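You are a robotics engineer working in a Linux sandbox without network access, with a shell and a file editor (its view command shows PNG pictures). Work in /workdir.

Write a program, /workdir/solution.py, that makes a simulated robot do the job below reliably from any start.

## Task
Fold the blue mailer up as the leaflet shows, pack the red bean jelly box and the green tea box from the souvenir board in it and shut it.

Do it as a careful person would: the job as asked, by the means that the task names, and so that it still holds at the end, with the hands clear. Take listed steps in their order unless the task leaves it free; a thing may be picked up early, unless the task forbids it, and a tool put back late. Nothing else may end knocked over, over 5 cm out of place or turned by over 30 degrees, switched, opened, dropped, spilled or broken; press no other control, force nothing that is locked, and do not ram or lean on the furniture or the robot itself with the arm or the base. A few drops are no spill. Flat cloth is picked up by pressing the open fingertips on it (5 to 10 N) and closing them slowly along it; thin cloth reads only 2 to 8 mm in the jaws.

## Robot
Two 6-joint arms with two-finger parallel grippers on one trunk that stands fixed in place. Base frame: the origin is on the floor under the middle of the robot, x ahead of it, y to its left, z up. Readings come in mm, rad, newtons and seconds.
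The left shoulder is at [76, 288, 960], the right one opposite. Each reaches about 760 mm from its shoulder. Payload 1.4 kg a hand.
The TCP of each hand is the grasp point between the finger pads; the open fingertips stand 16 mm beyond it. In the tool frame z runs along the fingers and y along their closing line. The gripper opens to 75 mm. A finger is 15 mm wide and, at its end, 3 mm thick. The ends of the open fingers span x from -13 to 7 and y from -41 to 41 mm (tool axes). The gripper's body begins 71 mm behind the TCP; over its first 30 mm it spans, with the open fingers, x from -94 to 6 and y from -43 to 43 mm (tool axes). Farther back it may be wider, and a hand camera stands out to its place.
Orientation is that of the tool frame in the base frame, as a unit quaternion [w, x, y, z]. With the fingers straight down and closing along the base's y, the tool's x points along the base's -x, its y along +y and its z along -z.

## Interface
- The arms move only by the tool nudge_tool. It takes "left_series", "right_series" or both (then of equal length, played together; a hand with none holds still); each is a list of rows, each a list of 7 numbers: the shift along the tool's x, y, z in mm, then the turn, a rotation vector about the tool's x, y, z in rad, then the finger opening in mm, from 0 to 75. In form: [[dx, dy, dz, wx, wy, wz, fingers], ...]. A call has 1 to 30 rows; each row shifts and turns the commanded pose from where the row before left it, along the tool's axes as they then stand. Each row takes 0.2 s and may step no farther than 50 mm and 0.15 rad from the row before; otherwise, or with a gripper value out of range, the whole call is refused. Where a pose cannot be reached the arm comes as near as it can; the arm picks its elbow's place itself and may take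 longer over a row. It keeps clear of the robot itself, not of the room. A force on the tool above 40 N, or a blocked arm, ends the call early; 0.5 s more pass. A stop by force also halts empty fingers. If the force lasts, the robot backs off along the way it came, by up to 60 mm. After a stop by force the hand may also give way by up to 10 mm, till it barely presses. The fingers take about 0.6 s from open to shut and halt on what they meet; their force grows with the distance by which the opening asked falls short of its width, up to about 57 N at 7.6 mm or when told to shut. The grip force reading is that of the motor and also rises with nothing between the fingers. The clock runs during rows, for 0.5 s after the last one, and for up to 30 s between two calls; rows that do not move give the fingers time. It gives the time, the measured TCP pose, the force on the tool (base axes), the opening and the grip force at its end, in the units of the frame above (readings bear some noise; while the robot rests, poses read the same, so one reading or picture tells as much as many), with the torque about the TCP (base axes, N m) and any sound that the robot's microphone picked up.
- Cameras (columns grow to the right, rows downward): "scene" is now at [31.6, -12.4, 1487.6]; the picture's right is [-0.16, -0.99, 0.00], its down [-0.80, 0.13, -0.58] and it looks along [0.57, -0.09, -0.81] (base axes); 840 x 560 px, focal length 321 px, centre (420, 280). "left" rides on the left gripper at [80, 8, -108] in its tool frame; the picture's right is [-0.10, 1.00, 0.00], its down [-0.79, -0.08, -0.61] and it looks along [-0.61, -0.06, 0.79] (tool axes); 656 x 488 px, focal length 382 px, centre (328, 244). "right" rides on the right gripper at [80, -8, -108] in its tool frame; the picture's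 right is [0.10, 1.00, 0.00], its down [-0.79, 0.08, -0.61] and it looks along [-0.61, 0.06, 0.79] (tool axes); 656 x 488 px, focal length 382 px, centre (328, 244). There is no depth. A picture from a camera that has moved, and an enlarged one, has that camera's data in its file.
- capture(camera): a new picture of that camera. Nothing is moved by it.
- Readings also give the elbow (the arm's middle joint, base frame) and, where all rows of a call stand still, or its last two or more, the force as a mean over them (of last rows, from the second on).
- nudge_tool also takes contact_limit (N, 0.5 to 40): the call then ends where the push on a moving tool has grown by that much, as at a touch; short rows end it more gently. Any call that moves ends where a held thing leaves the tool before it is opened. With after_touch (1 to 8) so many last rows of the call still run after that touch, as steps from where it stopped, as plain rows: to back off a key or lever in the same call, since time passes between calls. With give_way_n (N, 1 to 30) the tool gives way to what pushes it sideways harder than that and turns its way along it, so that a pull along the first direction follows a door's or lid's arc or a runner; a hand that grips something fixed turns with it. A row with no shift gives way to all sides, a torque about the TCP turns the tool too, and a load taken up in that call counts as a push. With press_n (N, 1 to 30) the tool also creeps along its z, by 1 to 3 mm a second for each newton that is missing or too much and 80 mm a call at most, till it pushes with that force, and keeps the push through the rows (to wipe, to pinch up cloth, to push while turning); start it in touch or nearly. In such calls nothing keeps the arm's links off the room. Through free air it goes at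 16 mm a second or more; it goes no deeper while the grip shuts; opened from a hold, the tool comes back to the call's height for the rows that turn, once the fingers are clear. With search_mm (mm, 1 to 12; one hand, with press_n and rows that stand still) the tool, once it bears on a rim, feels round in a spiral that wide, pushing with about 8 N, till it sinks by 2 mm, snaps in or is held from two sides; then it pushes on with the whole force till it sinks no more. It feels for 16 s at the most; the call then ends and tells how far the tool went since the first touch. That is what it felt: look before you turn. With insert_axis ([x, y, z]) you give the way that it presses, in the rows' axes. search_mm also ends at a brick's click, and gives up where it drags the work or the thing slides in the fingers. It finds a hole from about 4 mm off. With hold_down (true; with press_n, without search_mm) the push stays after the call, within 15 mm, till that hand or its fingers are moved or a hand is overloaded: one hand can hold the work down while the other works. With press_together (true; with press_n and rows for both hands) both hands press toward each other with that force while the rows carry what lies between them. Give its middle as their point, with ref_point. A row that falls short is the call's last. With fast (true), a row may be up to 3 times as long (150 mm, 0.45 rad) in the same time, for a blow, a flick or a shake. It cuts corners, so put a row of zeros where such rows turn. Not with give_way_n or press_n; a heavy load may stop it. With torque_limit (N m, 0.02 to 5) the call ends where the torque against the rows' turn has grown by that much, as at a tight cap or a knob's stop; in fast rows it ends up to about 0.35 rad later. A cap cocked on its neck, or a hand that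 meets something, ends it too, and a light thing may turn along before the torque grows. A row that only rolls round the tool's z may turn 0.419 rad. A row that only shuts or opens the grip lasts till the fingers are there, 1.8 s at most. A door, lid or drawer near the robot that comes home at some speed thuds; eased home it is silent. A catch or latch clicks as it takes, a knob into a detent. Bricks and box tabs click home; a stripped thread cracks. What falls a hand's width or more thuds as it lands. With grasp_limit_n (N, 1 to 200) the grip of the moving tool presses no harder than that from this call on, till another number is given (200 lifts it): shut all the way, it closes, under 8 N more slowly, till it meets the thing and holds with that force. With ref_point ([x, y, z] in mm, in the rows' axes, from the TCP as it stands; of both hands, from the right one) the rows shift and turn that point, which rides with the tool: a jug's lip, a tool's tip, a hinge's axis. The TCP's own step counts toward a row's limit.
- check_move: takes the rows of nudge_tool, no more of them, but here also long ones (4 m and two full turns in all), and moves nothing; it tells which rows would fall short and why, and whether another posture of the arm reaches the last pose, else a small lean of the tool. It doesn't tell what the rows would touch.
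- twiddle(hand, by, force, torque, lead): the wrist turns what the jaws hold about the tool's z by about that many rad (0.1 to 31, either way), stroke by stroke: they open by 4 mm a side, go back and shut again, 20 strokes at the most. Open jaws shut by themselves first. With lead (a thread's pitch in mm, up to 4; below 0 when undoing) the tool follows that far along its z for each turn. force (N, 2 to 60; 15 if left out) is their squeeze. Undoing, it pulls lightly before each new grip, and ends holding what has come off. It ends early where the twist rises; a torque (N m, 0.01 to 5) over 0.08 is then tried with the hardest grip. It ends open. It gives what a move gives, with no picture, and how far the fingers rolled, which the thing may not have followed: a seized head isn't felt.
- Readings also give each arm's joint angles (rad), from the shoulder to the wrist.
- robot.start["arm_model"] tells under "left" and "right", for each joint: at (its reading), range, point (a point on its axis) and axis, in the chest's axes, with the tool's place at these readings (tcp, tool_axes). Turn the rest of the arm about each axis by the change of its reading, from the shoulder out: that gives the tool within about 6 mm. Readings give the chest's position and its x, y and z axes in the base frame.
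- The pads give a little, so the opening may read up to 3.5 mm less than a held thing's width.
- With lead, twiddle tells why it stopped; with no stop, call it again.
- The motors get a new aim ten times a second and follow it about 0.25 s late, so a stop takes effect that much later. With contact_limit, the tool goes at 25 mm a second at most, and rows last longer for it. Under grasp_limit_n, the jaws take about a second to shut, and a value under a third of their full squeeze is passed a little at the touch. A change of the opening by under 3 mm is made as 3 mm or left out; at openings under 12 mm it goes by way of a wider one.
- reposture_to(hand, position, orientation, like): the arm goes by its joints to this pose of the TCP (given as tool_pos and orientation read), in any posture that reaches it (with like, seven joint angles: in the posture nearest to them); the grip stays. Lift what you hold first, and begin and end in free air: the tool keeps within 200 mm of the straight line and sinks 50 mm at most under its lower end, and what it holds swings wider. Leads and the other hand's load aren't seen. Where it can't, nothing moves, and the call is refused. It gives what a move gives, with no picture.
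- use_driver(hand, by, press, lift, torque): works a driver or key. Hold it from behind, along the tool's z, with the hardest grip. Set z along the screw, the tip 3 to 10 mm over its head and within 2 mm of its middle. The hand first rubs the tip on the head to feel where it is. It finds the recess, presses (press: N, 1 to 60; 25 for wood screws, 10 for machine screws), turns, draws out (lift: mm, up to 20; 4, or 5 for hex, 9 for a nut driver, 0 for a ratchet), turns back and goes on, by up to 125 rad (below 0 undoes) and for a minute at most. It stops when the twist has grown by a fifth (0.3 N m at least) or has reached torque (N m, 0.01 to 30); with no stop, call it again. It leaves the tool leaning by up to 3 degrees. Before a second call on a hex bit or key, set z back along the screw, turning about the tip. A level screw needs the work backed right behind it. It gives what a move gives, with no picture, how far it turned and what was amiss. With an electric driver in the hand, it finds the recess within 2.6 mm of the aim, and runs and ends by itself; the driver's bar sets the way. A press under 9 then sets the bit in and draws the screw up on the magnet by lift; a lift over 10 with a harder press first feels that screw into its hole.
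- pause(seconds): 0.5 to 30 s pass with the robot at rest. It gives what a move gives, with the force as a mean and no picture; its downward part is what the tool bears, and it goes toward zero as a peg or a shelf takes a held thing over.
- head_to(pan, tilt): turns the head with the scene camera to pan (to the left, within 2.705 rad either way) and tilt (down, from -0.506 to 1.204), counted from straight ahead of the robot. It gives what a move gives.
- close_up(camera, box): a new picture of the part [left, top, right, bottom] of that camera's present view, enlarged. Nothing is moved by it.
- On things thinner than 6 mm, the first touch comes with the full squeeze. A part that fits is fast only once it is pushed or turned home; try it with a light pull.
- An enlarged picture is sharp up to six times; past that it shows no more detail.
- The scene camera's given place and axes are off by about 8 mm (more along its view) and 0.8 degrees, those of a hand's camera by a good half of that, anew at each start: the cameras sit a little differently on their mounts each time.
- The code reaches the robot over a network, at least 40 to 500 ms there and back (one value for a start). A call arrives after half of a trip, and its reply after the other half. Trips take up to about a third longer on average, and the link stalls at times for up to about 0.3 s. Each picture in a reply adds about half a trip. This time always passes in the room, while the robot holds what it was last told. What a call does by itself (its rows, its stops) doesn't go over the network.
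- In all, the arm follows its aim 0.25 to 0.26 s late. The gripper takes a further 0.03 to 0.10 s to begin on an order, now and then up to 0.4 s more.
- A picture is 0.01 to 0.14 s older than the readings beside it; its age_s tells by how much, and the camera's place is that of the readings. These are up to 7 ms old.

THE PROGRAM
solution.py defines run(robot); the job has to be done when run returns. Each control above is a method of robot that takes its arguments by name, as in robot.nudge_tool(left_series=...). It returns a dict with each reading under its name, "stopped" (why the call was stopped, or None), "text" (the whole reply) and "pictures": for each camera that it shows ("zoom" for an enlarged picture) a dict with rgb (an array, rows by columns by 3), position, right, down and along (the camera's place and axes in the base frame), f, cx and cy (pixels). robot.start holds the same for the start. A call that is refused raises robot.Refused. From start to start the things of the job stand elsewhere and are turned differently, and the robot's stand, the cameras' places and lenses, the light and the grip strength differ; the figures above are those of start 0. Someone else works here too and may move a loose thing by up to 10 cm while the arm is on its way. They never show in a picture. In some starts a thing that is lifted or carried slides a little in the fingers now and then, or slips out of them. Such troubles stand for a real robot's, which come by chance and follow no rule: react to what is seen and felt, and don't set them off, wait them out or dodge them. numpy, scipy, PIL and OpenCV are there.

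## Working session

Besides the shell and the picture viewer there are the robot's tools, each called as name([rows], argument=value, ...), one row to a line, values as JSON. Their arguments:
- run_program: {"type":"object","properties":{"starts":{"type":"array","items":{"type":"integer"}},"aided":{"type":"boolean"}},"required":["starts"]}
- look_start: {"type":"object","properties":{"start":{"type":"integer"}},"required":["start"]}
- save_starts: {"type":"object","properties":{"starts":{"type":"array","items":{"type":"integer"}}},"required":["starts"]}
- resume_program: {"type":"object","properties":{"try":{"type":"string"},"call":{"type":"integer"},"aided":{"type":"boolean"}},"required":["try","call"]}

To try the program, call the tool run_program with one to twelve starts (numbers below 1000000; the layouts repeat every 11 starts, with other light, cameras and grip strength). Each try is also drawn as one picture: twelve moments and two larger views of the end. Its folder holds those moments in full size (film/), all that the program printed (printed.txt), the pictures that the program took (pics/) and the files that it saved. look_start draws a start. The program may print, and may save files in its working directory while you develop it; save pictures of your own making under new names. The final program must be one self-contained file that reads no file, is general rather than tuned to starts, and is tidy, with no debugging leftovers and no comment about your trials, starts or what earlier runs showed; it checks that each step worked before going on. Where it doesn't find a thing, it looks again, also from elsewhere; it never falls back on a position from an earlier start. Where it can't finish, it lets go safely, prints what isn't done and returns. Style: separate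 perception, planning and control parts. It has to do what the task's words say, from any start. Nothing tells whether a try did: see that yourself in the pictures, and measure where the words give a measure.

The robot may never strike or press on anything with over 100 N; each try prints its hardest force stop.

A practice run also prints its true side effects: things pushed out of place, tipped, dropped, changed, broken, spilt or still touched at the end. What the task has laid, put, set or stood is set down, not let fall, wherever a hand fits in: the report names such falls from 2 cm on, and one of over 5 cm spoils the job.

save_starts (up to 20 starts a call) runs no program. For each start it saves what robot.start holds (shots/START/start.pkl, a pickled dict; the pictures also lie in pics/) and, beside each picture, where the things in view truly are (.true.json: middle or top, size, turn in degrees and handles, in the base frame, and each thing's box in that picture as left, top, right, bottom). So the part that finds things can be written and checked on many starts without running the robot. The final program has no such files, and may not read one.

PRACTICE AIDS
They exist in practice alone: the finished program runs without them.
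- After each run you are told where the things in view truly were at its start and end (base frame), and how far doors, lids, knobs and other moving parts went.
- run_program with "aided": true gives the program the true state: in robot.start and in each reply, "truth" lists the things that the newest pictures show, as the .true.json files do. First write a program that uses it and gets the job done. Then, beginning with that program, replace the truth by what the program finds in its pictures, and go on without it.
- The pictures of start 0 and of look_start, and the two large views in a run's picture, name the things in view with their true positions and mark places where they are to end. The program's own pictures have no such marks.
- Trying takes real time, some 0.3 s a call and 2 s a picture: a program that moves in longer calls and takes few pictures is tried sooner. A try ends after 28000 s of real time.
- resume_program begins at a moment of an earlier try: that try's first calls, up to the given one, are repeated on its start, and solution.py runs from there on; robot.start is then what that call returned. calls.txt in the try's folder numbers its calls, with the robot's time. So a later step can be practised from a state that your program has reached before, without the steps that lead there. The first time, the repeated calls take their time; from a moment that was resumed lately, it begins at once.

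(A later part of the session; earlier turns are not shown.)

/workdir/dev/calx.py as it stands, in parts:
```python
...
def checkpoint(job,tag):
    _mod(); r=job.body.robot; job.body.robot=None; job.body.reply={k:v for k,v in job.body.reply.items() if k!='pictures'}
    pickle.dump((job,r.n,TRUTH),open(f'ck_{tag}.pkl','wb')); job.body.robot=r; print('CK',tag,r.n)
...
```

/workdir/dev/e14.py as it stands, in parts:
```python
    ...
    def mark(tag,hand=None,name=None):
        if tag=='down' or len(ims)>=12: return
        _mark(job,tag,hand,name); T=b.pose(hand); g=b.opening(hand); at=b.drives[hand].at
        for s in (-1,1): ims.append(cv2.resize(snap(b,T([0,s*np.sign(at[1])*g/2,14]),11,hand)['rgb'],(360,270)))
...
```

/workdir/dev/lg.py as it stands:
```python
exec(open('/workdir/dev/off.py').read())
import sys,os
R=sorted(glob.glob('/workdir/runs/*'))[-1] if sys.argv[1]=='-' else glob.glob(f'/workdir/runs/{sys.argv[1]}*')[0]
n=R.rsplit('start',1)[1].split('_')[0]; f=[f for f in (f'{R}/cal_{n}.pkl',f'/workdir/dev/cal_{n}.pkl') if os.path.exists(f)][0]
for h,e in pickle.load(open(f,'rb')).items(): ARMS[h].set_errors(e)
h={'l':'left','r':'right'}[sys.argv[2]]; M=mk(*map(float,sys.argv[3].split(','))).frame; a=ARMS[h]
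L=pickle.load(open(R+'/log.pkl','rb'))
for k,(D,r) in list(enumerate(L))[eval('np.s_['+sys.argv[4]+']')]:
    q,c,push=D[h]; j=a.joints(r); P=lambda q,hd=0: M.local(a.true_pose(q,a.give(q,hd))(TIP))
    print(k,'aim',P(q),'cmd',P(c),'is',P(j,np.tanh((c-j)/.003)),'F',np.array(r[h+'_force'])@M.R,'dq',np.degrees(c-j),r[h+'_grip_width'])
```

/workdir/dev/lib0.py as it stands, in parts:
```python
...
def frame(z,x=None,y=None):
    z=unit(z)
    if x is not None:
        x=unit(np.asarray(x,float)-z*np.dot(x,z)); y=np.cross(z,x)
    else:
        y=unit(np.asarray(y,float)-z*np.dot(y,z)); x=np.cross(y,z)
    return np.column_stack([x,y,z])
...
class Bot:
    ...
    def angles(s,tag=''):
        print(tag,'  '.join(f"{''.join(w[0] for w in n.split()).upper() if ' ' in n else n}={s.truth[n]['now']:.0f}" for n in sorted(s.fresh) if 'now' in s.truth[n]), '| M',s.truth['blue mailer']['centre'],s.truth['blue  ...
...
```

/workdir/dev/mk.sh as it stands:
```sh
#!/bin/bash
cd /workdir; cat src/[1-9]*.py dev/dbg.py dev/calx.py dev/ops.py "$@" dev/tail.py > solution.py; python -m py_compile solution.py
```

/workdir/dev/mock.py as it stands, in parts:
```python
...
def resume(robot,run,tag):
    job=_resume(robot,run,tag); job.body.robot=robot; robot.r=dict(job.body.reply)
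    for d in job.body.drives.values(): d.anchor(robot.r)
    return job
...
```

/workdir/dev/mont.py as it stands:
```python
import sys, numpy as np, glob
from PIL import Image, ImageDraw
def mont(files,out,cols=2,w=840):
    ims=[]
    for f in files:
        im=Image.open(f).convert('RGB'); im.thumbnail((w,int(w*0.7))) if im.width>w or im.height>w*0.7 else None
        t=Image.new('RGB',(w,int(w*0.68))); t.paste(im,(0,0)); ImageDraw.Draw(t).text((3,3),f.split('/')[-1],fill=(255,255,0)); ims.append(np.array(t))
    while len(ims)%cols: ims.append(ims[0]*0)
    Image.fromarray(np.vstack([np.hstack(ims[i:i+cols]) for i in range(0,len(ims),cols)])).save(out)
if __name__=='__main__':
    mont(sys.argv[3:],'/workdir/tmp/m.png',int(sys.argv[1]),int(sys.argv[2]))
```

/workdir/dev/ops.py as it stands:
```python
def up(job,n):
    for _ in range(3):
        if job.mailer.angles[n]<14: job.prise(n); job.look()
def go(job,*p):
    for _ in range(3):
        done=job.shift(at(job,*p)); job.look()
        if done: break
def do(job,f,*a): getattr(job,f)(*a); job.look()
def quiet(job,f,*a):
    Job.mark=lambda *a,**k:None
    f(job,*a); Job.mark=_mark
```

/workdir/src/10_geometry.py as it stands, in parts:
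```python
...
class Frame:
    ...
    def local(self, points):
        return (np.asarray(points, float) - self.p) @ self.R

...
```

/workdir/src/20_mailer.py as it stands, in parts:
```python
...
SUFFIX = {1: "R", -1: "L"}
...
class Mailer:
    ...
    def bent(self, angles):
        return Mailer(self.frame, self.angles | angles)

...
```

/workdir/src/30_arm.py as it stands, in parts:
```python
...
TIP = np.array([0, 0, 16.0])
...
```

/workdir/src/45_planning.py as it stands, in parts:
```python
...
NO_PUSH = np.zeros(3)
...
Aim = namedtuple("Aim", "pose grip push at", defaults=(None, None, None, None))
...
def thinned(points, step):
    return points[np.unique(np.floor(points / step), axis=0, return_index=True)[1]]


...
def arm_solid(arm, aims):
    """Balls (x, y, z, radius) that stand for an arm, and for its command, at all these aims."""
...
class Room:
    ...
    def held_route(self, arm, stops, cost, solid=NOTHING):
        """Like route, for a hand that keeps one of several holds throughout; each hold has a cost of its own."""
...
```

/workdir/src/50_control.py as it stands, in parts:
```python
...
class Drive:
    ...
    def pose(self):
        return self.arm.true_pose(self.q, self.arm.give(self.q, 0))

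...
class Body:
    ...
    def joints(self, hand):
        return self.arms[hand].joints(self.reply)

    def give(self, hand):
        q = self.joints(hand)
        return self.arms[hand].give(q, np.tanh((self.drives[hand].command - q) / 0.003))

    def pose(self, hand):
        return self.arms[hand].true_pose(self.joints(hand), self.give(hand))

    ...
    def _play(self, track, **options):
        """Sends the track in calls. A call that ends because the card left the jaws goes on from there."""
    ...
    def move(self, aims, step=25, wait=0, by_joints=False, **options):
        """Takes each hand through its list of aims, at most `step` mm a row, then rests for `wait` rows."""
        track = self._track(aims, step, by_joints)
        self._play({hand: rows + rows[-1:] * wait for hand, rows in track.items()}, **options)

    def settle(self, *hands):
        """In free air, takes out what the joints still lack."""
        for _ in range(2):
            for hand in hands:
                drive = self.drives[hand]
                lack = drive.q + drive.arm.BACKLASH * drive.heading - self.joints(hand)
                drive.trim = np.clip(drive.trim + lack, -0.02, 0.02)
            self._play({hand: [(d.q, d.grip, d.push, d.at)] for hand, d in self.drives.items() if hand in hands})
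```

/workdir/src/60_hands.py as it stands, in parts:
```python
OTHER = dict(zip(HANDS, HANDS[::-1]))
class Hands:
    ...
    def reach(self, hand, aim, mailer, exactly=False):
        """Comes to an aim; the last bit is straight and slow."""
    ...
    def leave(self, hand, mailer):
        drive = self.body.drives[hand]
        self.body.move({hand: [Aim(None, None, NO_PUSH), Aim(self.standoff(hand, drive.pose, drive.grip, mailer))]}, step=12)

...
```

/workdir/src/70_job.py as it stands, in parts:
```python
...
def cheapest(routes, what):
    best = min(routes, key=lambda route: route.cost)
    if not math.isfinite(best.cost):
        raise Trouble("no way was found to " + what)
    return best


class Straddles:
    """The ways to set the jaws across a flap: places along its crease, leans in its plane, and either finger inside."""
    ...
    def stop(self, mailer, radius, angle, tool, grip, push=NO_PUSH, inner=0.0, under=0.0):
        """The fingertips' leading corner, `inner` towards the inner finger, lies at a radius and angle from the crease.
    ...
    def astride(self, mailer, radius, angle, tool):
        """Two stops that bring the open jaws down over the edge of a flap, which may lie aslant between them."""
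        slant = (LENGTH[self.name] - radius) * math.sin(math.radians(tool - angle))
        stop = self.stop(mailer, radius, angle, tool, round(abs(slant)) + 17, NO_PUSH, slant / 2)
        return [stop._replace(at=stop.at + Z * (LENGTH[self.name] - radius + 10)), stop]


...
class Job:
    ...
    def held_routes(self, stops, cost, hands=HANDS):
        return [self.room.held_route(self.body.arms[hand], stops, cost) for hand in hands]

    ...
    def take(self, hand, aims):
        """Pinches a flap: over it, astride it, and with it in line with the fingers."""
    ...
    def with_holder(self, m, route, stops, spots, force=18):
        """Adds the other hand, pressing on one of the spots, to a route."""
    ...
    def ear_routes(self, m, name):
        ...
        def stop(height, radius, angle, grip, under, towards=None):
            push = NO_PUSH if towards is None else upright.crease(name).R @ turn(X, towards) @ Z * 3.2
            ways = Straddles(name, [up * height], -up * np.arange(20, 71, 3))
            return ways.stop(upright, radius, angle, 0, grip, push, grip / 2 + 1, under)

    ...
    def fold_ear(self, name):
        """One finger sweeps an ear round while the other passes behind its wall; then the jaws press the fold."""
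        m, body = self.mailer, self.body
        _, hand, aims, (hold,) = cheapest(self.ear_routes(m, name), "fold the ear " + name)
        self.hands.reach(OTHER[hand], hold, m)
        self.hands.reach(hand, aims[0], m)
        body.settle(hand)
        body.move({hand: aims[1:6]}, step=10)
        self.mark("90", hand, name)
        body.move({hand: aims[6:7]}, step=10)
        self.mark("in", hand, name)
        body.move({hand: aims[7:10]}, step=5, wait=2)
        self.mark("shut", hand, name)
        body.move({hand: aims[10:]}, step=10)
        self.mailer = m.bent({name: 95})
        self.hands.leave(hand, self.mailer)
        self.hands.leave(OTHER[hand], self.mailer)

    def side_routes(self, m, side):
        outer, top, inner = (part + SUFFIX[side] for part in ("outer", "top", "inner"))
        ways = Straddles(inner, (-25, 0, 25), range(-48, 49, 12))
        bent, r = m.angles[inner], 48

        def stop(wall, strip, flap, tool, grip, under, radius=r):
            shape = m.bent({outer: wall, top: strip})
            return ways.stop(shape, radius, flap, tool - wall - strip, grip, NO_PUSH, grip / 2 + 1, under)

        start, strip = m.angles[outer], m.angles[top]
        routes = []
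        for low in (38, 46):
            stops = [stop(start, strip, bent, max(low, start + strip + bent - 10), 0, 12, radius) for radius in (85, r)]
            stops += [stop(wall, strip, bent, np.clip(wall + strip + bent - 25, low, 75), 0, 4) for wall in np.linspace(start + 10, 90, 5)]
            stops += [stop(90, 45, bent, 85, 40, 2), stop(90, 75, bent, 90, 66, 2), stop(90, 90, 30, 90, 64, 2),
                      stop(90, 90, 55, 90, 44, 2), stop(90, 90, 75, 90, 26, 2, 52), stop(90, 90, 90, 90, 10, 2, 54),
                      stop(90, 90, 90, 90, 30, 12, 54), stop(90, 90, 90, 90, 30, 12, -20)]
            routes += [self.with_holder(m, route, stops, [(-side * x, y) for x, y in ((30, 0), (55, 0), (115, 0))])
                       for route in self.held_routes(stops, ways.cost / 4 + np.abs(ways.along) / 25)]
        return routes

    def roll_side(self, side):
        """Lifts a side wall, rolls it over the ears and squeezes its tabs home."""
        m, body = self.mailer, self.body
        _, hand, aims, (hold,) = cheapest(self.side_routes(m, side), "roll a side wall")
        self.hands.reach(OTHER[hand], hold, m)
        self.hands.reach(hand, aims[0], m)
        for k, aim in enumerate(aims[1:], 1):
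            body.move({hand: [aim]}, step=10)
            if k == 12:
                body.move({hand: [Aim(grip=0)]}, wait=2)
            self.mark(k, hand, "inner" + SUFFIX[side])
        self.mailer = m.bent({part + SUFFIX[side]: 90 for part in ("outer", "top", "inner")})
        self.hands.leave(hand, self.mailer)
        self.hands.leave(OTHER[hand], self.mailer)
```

```bash
cd /workdir && python dev/lg.py 042 r 402,175,-88 '84:104' | cut -c1-135
```

```text
84 aim [109.4   0.4   6.5] cmd [152.4 -36.6 -66.2] is [112.6  -0.8   4.4] F [ 1.8  0.7 19.1] dq [ 0.5  6.8  3.2  0.5 -4.6  0.3] 0.0
85 aim [109.4   0.4   6.5] cmd [152.4 -36.6 -66.2] is [112.6  -0.8   4.4] F [ 0.1  0.2 19.1] dq [ 0.5  6.8  3.2  0.5 -4.6  0.3] 0.0
86 aim [109.4   0.4   6.5] cmd [152.4 -36.6 -66.2] is [112.2  -0.8   4.5] F [ 1.5  0.1 18.7] dq [ 0.5  6.8  3.2  0.5 -4.7  0.3] 0.0
87 aim [109.4   0.4   6.5] cmd [152.4 -36.6 -66.2] is [112.2  -0.8   4.5] F [ 1.8 -0.2 20.2] dq [ 0.5  6.8  3.2  0.5 -4.7  0.3] 0.0
88 aim [114.7   0.1  36.1] cmd [113.6   4.2  45.3] is [113.7   0.7  37.3] F [-3.2  1.2 -2.9] dq [-0.1 -0.8 -0.4  0.5 -0.1 -0.1] 0.0
89 aim [114.7   0.1  36.1] cmd [113.6   4.2  45.3] is [113.9   0.4  36.3] F [-1.4  1.1 -1.9] dq [-0.1 -0.9 -0.4  0.5 -0.1 -0.1] 0.0
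90 aim [ 656.2 -143.1  225.6] cmd [ 655.6 -149.1  226.4] is [ 656.8 -142.9  225.4] F [0.8 1.6 0.1] dq [-0.2 -1.   0.9  0.3 -0.4 -0.4] 0
91 aim [ 656.2 -143.1  225.6] cmd [ 655.6 -149.1  226.4] is [ 656.5 -143.3  224.9] F [2.4 2.6 1. ] dq [-0.2 -1.   0.7  0.3 -0.4 -0.3] 0
92 aim [ 656.2 -143.1  225.6] cmd [ 655.6 -149.1  226.4] is [ 656.5 -143.3  224.9] F [1.9 3.6 1.1] dq [-0.2 -1.   0.7  0.3 -0.4 -0.3] 0
93 aim [175.3  91.8  53.3] cmd [169.9  92.2  50.3] is [175.5  94.7  54.6] F [-2.   4.8  0.3] dq [ 0.4  0.6 -0.2 -0.3  0.4 -0.2] 19.9
94 aim [161.2  91.3  26.8] cmd [158.3  92.3  23. ] is [162.1  92.9  30. ] F [ 3.2 -5.1  1.1] dq [ 0.3  1.2 -0.9 -0.2 -0.2  0.3] 19.9
95 aim [161.2  91.3  26.8] cmd [157.4  90.6  19.8] is [162.3  92.8  25.8] F [  5.9 -10.8   1.3] dq [ 0.5  1.1 -0.9  0.  -0.   0.2] 19.9
96 aim [161.2  91.3  26.8] cmd [156.3  89.2  20.9] is [159.6  92.5  26.9] F [ 4.4 -7.6  0.9] dq [ 0.3  0.7 -0.1 -0.2  0.   0.1] 19.9
97 aim [97.1 48.3 33.4] cmd [79.1 40.2 35.8] is [94.7 39.8 31. ] F [ 6.9 -9.6  1. ] dq [ 0.7  0.7 -1.1 -2.1  1.5  0.6] 37.8
98 aim [81.8 51.  44.4] cmd [64.3 42.2 46.8] is [92.6 42.6 32.9] F [ 8.  -6.2  2. ] dq [ 1.4  0.6 -1.6 -3.9  3.2  0.2] 34.6
99 aim [81.5 58.5 44.1] cmd [70.6 52.1 44.9] is [83.5 53.9 43.6] F [ 3.7 -5.6  1.4] dq [ 0.8  0.8 -0.6 -2.1  1.1 -0.2] 0.0
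100 aim [123.5  47.5  44.3] cmd [124.7  43.6  45.7] is [124.5  43.1  39.2] F [-2.6  5.  -2.9] dq [-0.1 -0.7 -0.   0.6  0.5 -0.5] 49.6
101 aim [148.1  47.8  61.5] cmd [149.1  43.8  63. ] is [147.4  45.4  57.7] F [-2.5  3.8 -1.9] dq [-0.1 -0.8  0.2  1.   0.4 -0.3] 49.6
102 aim [148.1  47.8  61.5] cmd [149.1  43.8  63. ] is [147.4  45.4  57.5] F [-2.1  4.5 -2. ] dq [-0.1 -0.8  0.1  1.1  0.4 -0.4] 49.6
103 aim [148.1  47.8  61.5] cmd [149.1  43.8  63. ] is [147.4  45.4  57.5] F [-2.5  4.5 -1.2] dq [-0.1 -0.8  0.1  1.1  0.4 -0.4] 49.6
```

```bash
cd /workdir && python - <<'E'
s=open('src/50_control.py').read()
a=s.index("    def settle(self")
s=s[:a]+'''    def miss(self, hand):
        """How far the fingertips are from their aim."""
        return self.pose(hand)(TIP) - self.drives[hand].pose(TIP)

    def settle(self, hand, within=1.5, rounds=3):
        """In free air or against a light load, takes out what the joints still lack."""
        drive = self.drives[hand]
        for _ in range(rounds):
            if np.linalg.norm(self.miss(hand)) < within:
                break
            lack = drive.q + drive.arm.give(drive.q, 0) - self.joints(hand) - self.give(hand)
            drive.heading = np.clip(drive.heading + lack / 0.004, -1, 1)
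            drive.trim = np.clip(drive.trim + lack, -0.04, 0.04)
            self._play({hand: [(drive.q, drive.grip, drive.push, drive.at)]})

    def follow(self, hand, aims, step=10, within=3):
        """Goes from aim to aim against a light load, and makes sure of each."""
        for aim in aims:
            self.move({hand: [aim]}, step=step)
            self.settle(hand, within)
'''
open('src/50_control.py','w').write(s)
s=open('src/70_job.py').read()
s=s.replace("@ Z * 3.2","@ Z * 2.2")
s=s.replace('''        body.move({hand: aims[1:6]}, step=10)
        self.mark("90", hand, name)
        body.move({hand: aims[6:7]}, step=10)
''','''        body.follow(hand, aims[1:6], within=4)
        self.mark("90", hand, name)
        body.follow(hand, aims[6:7])
''')
s=s.replace('''            routes += [self.with_holder(m, route, stops, [(-side * x, y) for x, y in ((30, 0), (55, 0), (115, 0))])
                       for route in self.held_routes(stops, ways.cost / 4 + np.abs(ways.along) / 25)]
        return routes
''','''            routes += [self.with_front_held(m, route, stops)
                       for route in self.held_routes(stops, ways.cost / 4 + np.abs(ways.along) / 25)]
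        return routes

    def with_front_held(self, m, route, stops):
        """Adds the other hand, holding the front wall upright and down, to a route."""
        if not math.isfinite(route.cost):
            return route
        ways = Straddles("front", (-45, -25, 25, 45), range(-60, 61, 10))
        now = m.angles["front"]
        card = thinned(np.vstack([stop.card for stop in stops]), 8)
        card = card[m.frame.local(card)[:, 1] > -50]
        holds = ways.astride(m, 35, now, 85) + [ways.stop(m, 35, 85, 85, 0), ways.stop(m, 35, 92, 92, 0, -Z * 12)._replace(card=card)]
        hold = self.room.held_route(self.body.arms[OTHER[route.hand]], holds, ways.cost / 8 + np.abs(ways.along) / 10,
                                    arm_solid(self.body.arms[route.hand], route.aims))
        return route._replace(cost=route.cost + hold.cost, hold=hold.aims)
''')
a=s.index("    def roll_side")
s=s[:a]+'''    def roll_side(self, side):
        """Lifts a side wall, rolls it over the ears and squeezes its tabs home."""
        m, body = self.mailer, self.body
        _, hand, aims, holds = cheapest(self.side_routes(m, side), "roll a side wall")
        self.take(OTHER[hand], holds)
        body.move({OTHER[hand]: holds[3:]})
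        self.hands.reach(hand, aims[0], m)
        for k, aim in enumerate(aims[1:], 1):
            body.follow(hand, [aim], within=4 if k < 11 else 99)
            if k == 12:
                body.move({hand: [Aim(grip=0)]}, wait=2)
                checkpoint(self, "sq%d" % side)
            self.mark(k, hand, "inner" + SUFFIX[side], pic=k == 12)
        self.mailer = m.bent({part + SUFFIX[side]: 90 for part in ("outer", "top", "inner")})
        self.hands.leave(hand, self.mailer)
        body.move({OTHER[hand]: [Aim(push=NO_PUSH), Aim(grip=25), Aim(), Aim(), holds[0]._replace(grip=25)]}, step=10)
        self.hands.leave(OTHER[hand], self.mailer)
'''
s=s.replace('''stop(90, 45, bent, 85, 40, 2), stop(90, 75, bent, 90, 66, 2), stop(90, 90, 30, 90, 64, 2),
                      stop(90, 90, 55, 90, 44, 2), stop(90, 90, 75, 90, 26, 2, 52)''','''stop(90, 22, 40, 85, 40, 2), stop(90, 40, 50, 90, 66, 2), stop(90, 55, 65, 90, 58, 2),
                      stop(90, 68, 77, 90, 40, 2), stop(90, 80, 85, 90, 24, 2, 52)''')
open('src/70_job.py','w').write(s)
E
cat > dev/e18.py <<'E'
def run(robot):
    job=resume(robot,'042','bearL')
    for n in ('bearR','fearL','fearR'): do(job,'fold_ear',n)
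    checkpoint(job,'d'); do(job,'roll_side',-1); checkpoint(job,'e')
E
python dev/mock.py dev/e18.py 10; dev/mk.sh dev/e18.py
```

```text
start 10 [fold the ear bearR: r9] [fold the ear fearL: l0] [fold the ear fearR: r1] [roll a side wall: l26] ok 135 calls 214s cpu 4
```

resume_program(try="042_start10", call=280, aided=true)

```text
start 10: the program ran to its end; ended at 896 s after 139 calls; force stops 0; side effects: none; picture: runs/043_start10/film.png
truly, at the start (base frame, mm): blue mailer middle [426.0, 267.0, 747.0], turned -61.0 degrees; red bean jelly box middle [577.0, -98.0, 762.0], turned 8.0 degrees; blue mailer inside top [430.0, 269.0, 748.0], turned -61.0 degrees; green tea box middle [564.0, -5.0, 761.0], turned 8.0 degrees; blue mailer front wall middle [349.0, 224.0, 747.0], turned to 0.0 degrees (shut 90.0, open 0.0); blue mailer left front ear middle [294.0, 325.0, 747.0], turned to -0.0 degrees (shut 90.0, open 0.0); blue mailer left outer wall middle [365.0, 377.0, 747.0], turned to -0.0 degrees (shut 90.0, open 0.0); blue mailer right front ear middle [406.0, 124.0, 747.0], turned to -0.0 degrees (shut 90.0, open 0.0); blue mailer left wall top middle [347.0, 409.0, 747.0], turned to 0.0 degrees (shut 90.0, open 0.0); blue mailer left inner wall middle [330.0, 439.0, 747.0], turned to 0.0 degrees (shut 90.0, open 0.0); blue mailer right outer wall middle [488.0, 157.0, 747.0], turned to -0.0 degrees (shut 90.0, open 0.0); blue mailer back wall middle [504.0, 311.0, 747.0], turned to -0.0 degrees (shut 90.0, open 0.0); blue mailer left back ear middle [447.0, 411.0, 747.0], turned to 0.0 degrees (shut 90.0, open 0.0); blue mailer right wall top middle [505.0, 126.0, 747.0], turned to 0.0 degrees (shut 90.0, open 0.0);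 blue mailer right back ear middle [559.0, 210.0, 747.0], turned to 0.0 degrees (shut 90.0, open 0.0); blue mailer right inner wall middle [523.0, 95.0, 747.0], turned to 0.0 degrees (shut 90.0, open 0.0)
truly, at the end (base frame, mm): blue mailer middle [415.0, 170.0, 747.0], turned -86.0 degrees; red bean jelly box middle [577.0, -98.0, 762.0], turned 8.0 degrees; blue mailer inside top [419.0, 171.0, 748.0], turned -86.0 degrees; green tea box middle [564.0, -5.0, 761.0], turned 8.0 degrees; blue mailer left inner wall middle [407.0, 296.0, 833.0], turned to 55.3 degrees (shut 90.0, open 0.0); blue mailer left wall top middle [406.0, 306.0, 801.0], turned to 4.8 degrees (shut 90.0, open 0.0); blue mailer left front ear middle [365.0, 255.0, 785.0], turned to 95.7 degrees (shut 90.0, open 0.0); blue mailer left outer wall middle [407.0, 284.0, 773.0], turned to 51.6 degrees (shut 90.0, open 0.0); blue mailer left lid wing middle [492.0, 256.0, 867.0], turned to 94.1 degrees (shut 90.0, open 0.0); blue mailer left back ear middle [455.0, 261.0, 785.0], turned to 94.1 degrees (shut 90.0, open 0.0); blue mailer front wall middle [347.0, 166.0, 777.0], turned to 69.8 degrees (shut 90.0, open 0.0); blue mailer tuck flap middle [513.0, 176.0, 917.0], turned to 93.9 degrees (shut 90.0, open 0.0); blue mailer lid middle [518.0, 177.0, 857.0], turned to -0.1 degrees (shut 90.0, open 0.0); blue mailer back wall middle [484.0, 175.0, 777.0], turned to 66.7 degrees (shut 90.0, open 0.0)
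truly, parts that move: blue mailer front wall turns from 90 (shut) to 0 (open) degrees: 0 at the start, 0 to 137.4 on the way, 69.8 at the end; blue mailer left front ear turns from 90 (shut) to 0 (open) degrees: -0 at the start, -3.3 to 172 on the way, 95.7 at the end; blue mailer left outer wall turns from 90 (shut) to 0 (open) degrees: -0 at the start, -1.7 to 91.8 on the way, 51.6 at the end; blue mailer right front ear turns from 90 (shut) to 0 (open) degrees: -0 at the start, -2.5 to 172 on the way, 86.4 at the end; blue mailer left wall top turns from 90 (shut) to 0 (open) degrees: 0 at the start, -0.7 to 16.4 on the way, 4.8 at the end; blue mailer left inner wall turns from 90 (shut) to 0 (open) degrees: 0 at the start, 0 to 105.1 on the way, 55.3 at the end; blue mailer right outer wall turns from 90 (shut) to 0 (open) degrees: -0 at the start, -0 to 1.4 on the way, 0.2 at the end; blue mailer back wall turns from 90 (shut) to 0 (open) degrees: -0 at the start, -0 to 139.2 on the way, 66.7 at the end
90 [[98.7 49.2 32.5] g38/0] back=72 bearL=94 bearR=90 innerL=17 innerR=19 wingR=95 x=400 y=171 yaw=-88
in [[88.6 55.1 38. ] g35/0] back=67 bearR=100 outerL=2 tilt=2
shut [[88.1 58.9 39.6] g2/56] back=87 bearR=172 wingL=95 x=403 y=173
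LOOK  back=72 bearL=94 front=71 innerL=17 tuck=94 wingL=95 wingR=95 x=403 y=173 yaw=-87
90 [[-97.1 -46.9  26.7] g38/0] bearR=95 fearL=87 innerL=15 outerL=-0 tilt=0
in [[-70.8 -51.5  24.4] g35/0] fearL=132 front=75 outerL=-2
shut [[-69.7 -55.7  21.8] g5/34] fearL=172 front=89 outerL=0
LOOK  back=72 bearL=94 fearL=96 front=72 innerL=15 tuck=94 wingL=95 x=402 y=173 yaw=-87
90 [[ 97.1 -51.4  29. ] g38/0] fearR=106 front=82
in [[ 71.  -51.   35.9] g35/0] fearR=135 front=79
shut [[ 70.6 -56.2  34.6] g6/27] fearR=172 front=88
LOOK  back=71 bearL=94 fearL=96 front=72 innerL=15 tuck=94 wingL=95 wingR=95 x=403 y=172 yaw=-87
CK d 359
1 [[-222.4  -17.     3.3] g0/43] back=68 fearR=94 front=92
2 [[-212.   -20.8   33.4] g0/43] innerL=25 outerL=7 topL=4
3 [[-193.6  -21.3   71.4] g0/43] innerL=30 outerL=20 topL=7
4 [[-167.   -20.7  100.8] g0/43] innerL=31 outerL=38
5 [[-130.2  -19.6  120.7] g0/43] outerL=56
6 [[-87.2 -18.9 126.4] g0/43] outerL=76
7 [[-69.  -19.6 100.3] g40/0] innerL=46 outerL=90 topL=14
8 [[-75.2 -18.9  77.1] g66/0] innerL=80 outerL=84 topL=16
9 [[-65.6  -7.6  58.6] g58/0] back=73 bearL=131 fearL=108 front=91 innerL=93 outerL=91 topL=14 x=412
10 [[-71.1   3.9  57.6] g43/14] fearL=149 innerL=98 topL=8 x=420 y=169 yaw=-90
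11 [[-78.3  21.9  62.7] g25/7] bearL=128 fearL=116 topL=10 x=423
CK sq-1 406
12 [[-116.2   41.3   64.7] g0/43] back=69 bearL=94 fearL=96 innerL=65 outerL=66 topL=7
13 [[-132.4   39.8   65.4] g29/0] topL=9
14 [[-111.5  -49.1   66. ] g30/0] back=67 innerL=55 outerL=76 topL=5 x=416 y=171 yaw=-87
LOOK  back=67 bearL=94 fearL=96 front=70 innerL=55 outerL=52 topL=5 tuck=94 wingL=94 x=415 y=170 yaw=-86
CK e 419
```

```bash
cd /workdir && R=runs/043_start10; python dev/mont.py 3 440 $(ls $R/pics/*left.png | tail -8 | head -6)
```

```text
(no output)
```

View /workdir/tmp/m.png

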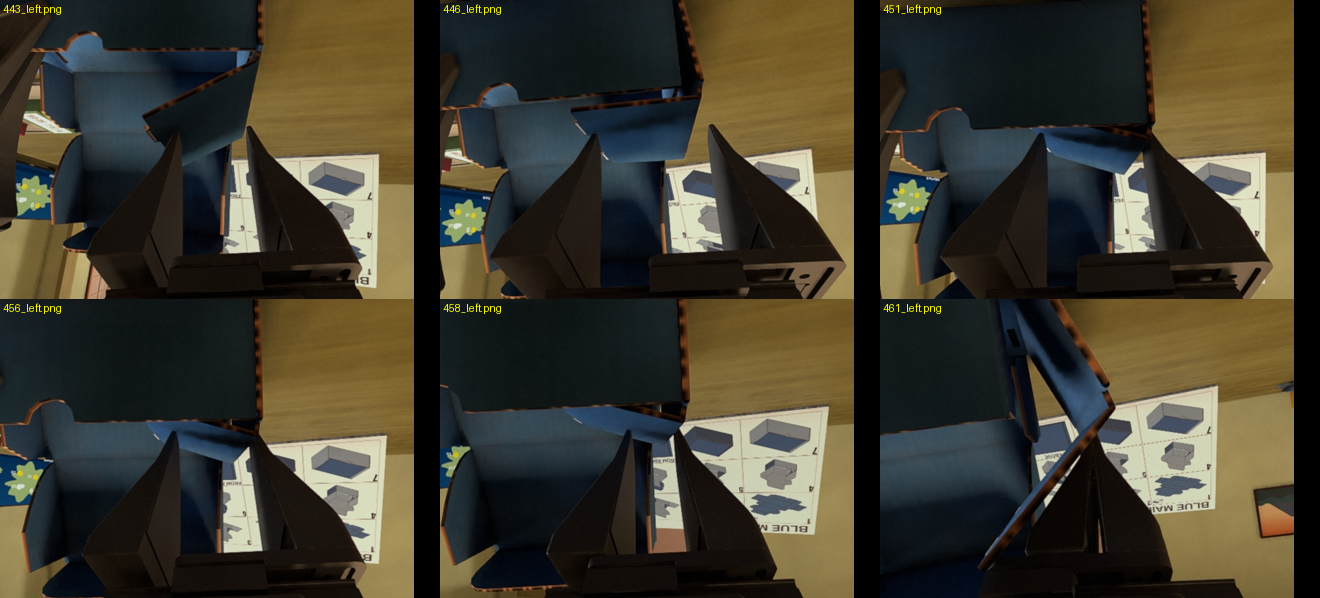

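```bash
cd /workdir; wc -l src/*.py dev/*.py | tail -60; cat src/10_geometry.py src/20_mailer.py
```

```text
    84 src/10_geometry.py
   119 src/20_mailer.py
   161 src/30_arm.py
   136 src/40_vision.py
   223 src/45_planning.py
   148 src/50_control.py
    44 src/60_hands.py
    58 src/65_eyes.py
   319 src/70_job.py
    42 dev/cal1.py
    23 dev/cal2.py
    32 dev/cal3.py
    56 dev/calx.py
    32 dev/dbg.py
    17 dev/e1.py
    46 dev/e10.py
    56 dev/e11.py
    20 dev/e12.py
     5 dev/e13.py
     9 dev/e14.py
     9 dev/e15.py
    23 dev/e16.py
    20 dev/e17.py
     4 dev/e18.py
    26 dev/e2.py
    21 dev/e3.py
    22 dev/e4.py
     2 dev/e5.py
    21 dev/e6.py
    22 dev/e7.py
    30 dev/e8.py
    44 dev/e9.py
    19 dev/fr1.py
    83 dev/geo.py
    12 dev/kp.py
    10 dev/lg.py
   126 dev/lib0.py
    37 dev/mock.py
    11 dev/mont.py
    38 dev/off.py
    11 dev/ops.py
     7 dev/tail.py
    21 dev/tip1.py
    12 dev/top.py
    16 dev/util.py
  2277 total
import math
import re
from collections import namedtuple
from functools import lru_cache

import cv2
import numpy as np
from scipy.spatial import cKDTree
from scipy.spatial.transform import Rotation

# ---------------------------------------------------------------------------
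# Geometry (millimetres; angles in degrees unless they are joint angles)
# ---------------------------------------------------------------------------
X, Y, Z = np.eye(3)
HANDS = ("left", "right")


class Trouble(Exception):
    """A step cannot be done."""


def unit(v):
    v = np.asarray(v, float)
    return v / math.sqrt(v @ v)


def cross(a, b):
    return np.array([a[1] * b[2] - a[2] * b[1], a[2] * b[0] - a[0] * b[2], a[0] * b[1] - a[1] * b[0]])


def from_rotvec(v):
    return cv2.Rodrigues(np.asarray(v, float))[0]


def to_rotvec(R):
    return Rotation.from_matrix(R).as_rotvec()


def turn(axis, degrees):
    return from_rotvec(unit(axis) * math.radians(degrees))


def axes_from(z, x=None, y=None):
    """Axes with the given z whose x (or y) is nearest to the given direction."""
    z = unit(z)
    if x is None:
        x = cross(y, z)
    x = unit(x - z * np.dot(x, z))
    return np.column_stack([x, cross(z, x), z])


class Frame:
    """A rigid placement: origin p and axes R."""

    def __init__(self, p=(0, 0, 0), R=np.eye(3)):
        self.p, self.R = np.asarray(p, float), R

    def __call__(self, points):
        return np.asarray(points, float) @ self.R.T + self.p

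    def __matmul__(self, other):
        return Frame(self(other.p), self.R @ other.R)

    def local(self, points):
        return (np.asarray(points, float) - self.p) @ self.R

    def inverse(self):
        return Frame(-self.p @ self.R, self.R.T)

    def shifted(self, by):
        return Frame(self.p + by, self.R)

    def turned(self, R, about):
        return Frame(about + R @ (self.p - about), R @ self.R)

    def towards(self, other, share):
        return Frame(self.p + (other.p - self.p) * share, self.R @ from_rotvec(to_rotvec(self.R.T @ other.R) * share))


def placed(point, R, at):
    """The frame with axes R whose own point `at` lies on `point`."""
    return Frame(np.asarray(point, float) - R @ np.asarray(at, float), R)


# ---------------------------------------------------------------------------
# The mailer's cut. Its frame: origin on the table under the middle of the
# floor panel, y towards the lid. Side +1 is the right one (x > 0).
# ---------------------------------------------------------------------------
CARD = 3.0
SIDES = (1, -1)
SUFFIX = {1: "R", -1: "L"}
Panel = namedtuple("Panel", "parent hinge outward outline")


def _cut():
    def mirrored(points):
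        return [(-x, y) for x, y in points][::-1]

    corner = [(56 + 22 * math.cos(a), 269 + 22 * math.sin(a)) for a in np.linspace(0, math.pi / 2, 5)]
    notch = [(-11 * math.cos(a), -122 + 11 * math.sin(a)) for a in np.linspace(0, math.pi, 7)]
    ear = [(90.5, 60), (139, 60), (142.7, 64), (142.7, 104), (118, 118), (90.5, 120)]
    wing = [(83, 125), (93, 127), (103, 131.5), (113, 139.5), (124, 151.5), (138.4, 171), (138.4, 206), (83, 225.5)]
    cut = {
        "floor": Panel(None, (0, 0), (0, 1), [(-93.4, -56.5), (93.4, -56.5), (93.4, 56.5), (-93.4, 56.5)]),
        "front": Panel("floor", (0, -56.5), (0, -1), [(-90.5, -122), *notch, (90.5, -122), (90.5, -56.5), (-90.5, -56.5)]),
        "back": Panel("floor", (0, 56.5), (0, 1), [(-90.5, 56.5), (90.5, 56.5), (90.5, 122), (-90.5, 122)]),
        "lid": Panel("back", (0, 121.5), (0, 1), [(-83, 122), (83, 122), (83, 232.3), (-83, 232.3)]),
        "tuck": Panel("lid", (0, 231), (0, 1), [(-78, 232.3), (78, 232.3), *corner, *mirrored(corner)]),
    }
    for side in SIDES:
        s = SUFFIX[side]
        for name, parent, (x, y), outline in (
                ("fear", "front", (89.7, -84), [(x, -y) for x, y in ear][::-1]),
                ("bear", "back", (89.7, 84), ear),
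                ("outer", "floor", (93.4, 0), [(93.4, -58), (159, -58), (159, 58), (93.4, 58)]),
                ("top", "outer" + s, (158.2, 0), [(159, -54.2), (164.9, -54), (164.9, 54), (159, 54.2)]),
                ("inner", "top" + s, (164.9, 0), [(164.9, -54), (228.5, -51.2), (228.5, 51.2), (164.9, 54)]),
                ("wing", "lid", (82, 188), wing)):
            cut[name + s] = Panel(parent, (side * x, y), (side, 0), outline if side > 0 else mirrored(outline))
    return cut


PANELS = _cut()
NAMES = list(PANELS)
LENGTH = {name: max(np.subtract(panel.outline, panel.hinge) @ panel.outward) for name, panel in PANELS.items()}
SLOTS = [[(side * 86.4 + dx, y + dy) for dx, dy in ((-2.3, -12), (-2.3, 12), (2.3, 12), (2.3, -12))]
         for side in SIDES for y in (30, -30)]


def inside(outline, points):
    a = np.asarray(outline, float)[:, None]
    b = np.roll(a, -1, 0)
    x, y = points[None, :, 0], points[None, :, 1]
    crossing = (b[..., 0] - a[..., 0]) * (y - a[..., 1]) / (b[..., 1] - a[..., 1] + 1e-12) + a[..., 0]
    return (((a[..., 1] > y) != (b[..., 1] > y)) & (x < crossing)).sum(0) % 2 == 1


def _edge_samples(step=5.0):
    """Rows of: panel, x, y, outward normal x, y, whether another panel joins there."""
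    rows = []
    for k, (name, panel) in enumerate(PANELS.items()):
        for ring in [panel.outline] + (SLOTS if name == "floor" else []):
            for a, b in zip(np.array(ring), np.roll(ring, -1, 0)):
                count = max(1, round(np.linalg.norm(b - a) / step))
                normal = unit([b[1] - a[1], a[0] - b[0]])
                points = a + np.outer((np.arange(count) + 0.5) / count, b - a)
                joined = np.any([inside(p.outline, points + 0.8 * normal) for p in PANELS.values()], 0)
                rows += [(k, *p, *normal, j and ring is panel.outline) for p, j in zip(points, joined)]
    return np.array(rows)


EDGES = _edge_samples()


def _surface_samples(step=14.0):
    samples = {}
    for k, (name, panel) in enumerate(PANELS.items()):
        low, high = np.min(panel.outline, 0), np.max(panel.outline, 0)
        grid = np.mgrid[low[0] + step:high[0] - 5:step, low[1] + step:high[1] - 5:step].reshape(2, -1).T
        points = np.vstack([grid[inside(panel.outline, grid)], EDGES[EDGES[:, 0] == k, 1:3][::2]])
        samples[name] = np.c_[points, np.zeros(len(points))]
    return samples


SURFACES = _surface_samples()


def rest_angle(top):
    """Where a crease comes to rest after it has been bent this far."""
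    return 0.6 * (top - 13)


class Mailer:
    """The mailer as it stands: its frame and the angle of each crease (0 is flat)."""

    def __init__(self, frame, angles=None):
        self.frame = frame
        self.angles = {name: 0.0 for name in NAMES[1:]} | (angles or {})
        self.panels = {"floor": frame @ Frame([0, 0, CARD / 2])}      # a panel's own z is 0 inside the card
        for name in NAMES[1:]:
            parent, hinge, outward, _ = PANELS[name]
            R = turn([outward[1], -outward[0], 0], self.angles[name])
            self.panels[name] = self.panels[parent] @ Frame().turned(R, np.array([*hinge, 0]))

    def bent(self, angles):
        return Mailer(self.frame, self.angles | angles)

    def moved(self, frame):
        return Mailer(frame, self.angles)

    def points(self, without=()):
        return np.vstack([self.panels[name](SURFACES[name]) for name in NAMES if name not in without])

    def crease(self, name):
        """A crease's frame: its panel turns about x, and lies along y while it is flat."""
        parent, hinge, outward, _ = PANELS[name]
        return self.panels[parent] @ Frame([*hinge, 0], axes_from(Z, y=np.array([*outward, 0.0])))

    def around(self, name, along, radius, angle, under=0.0):
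        """The point at a radius and angle from a crease, `along` it, and `under` a panel standing at that angle."""
        return self.crease(name)(np.multiply.outer(along, X) + turn(X, angle) @ [0, radius, -under])
```

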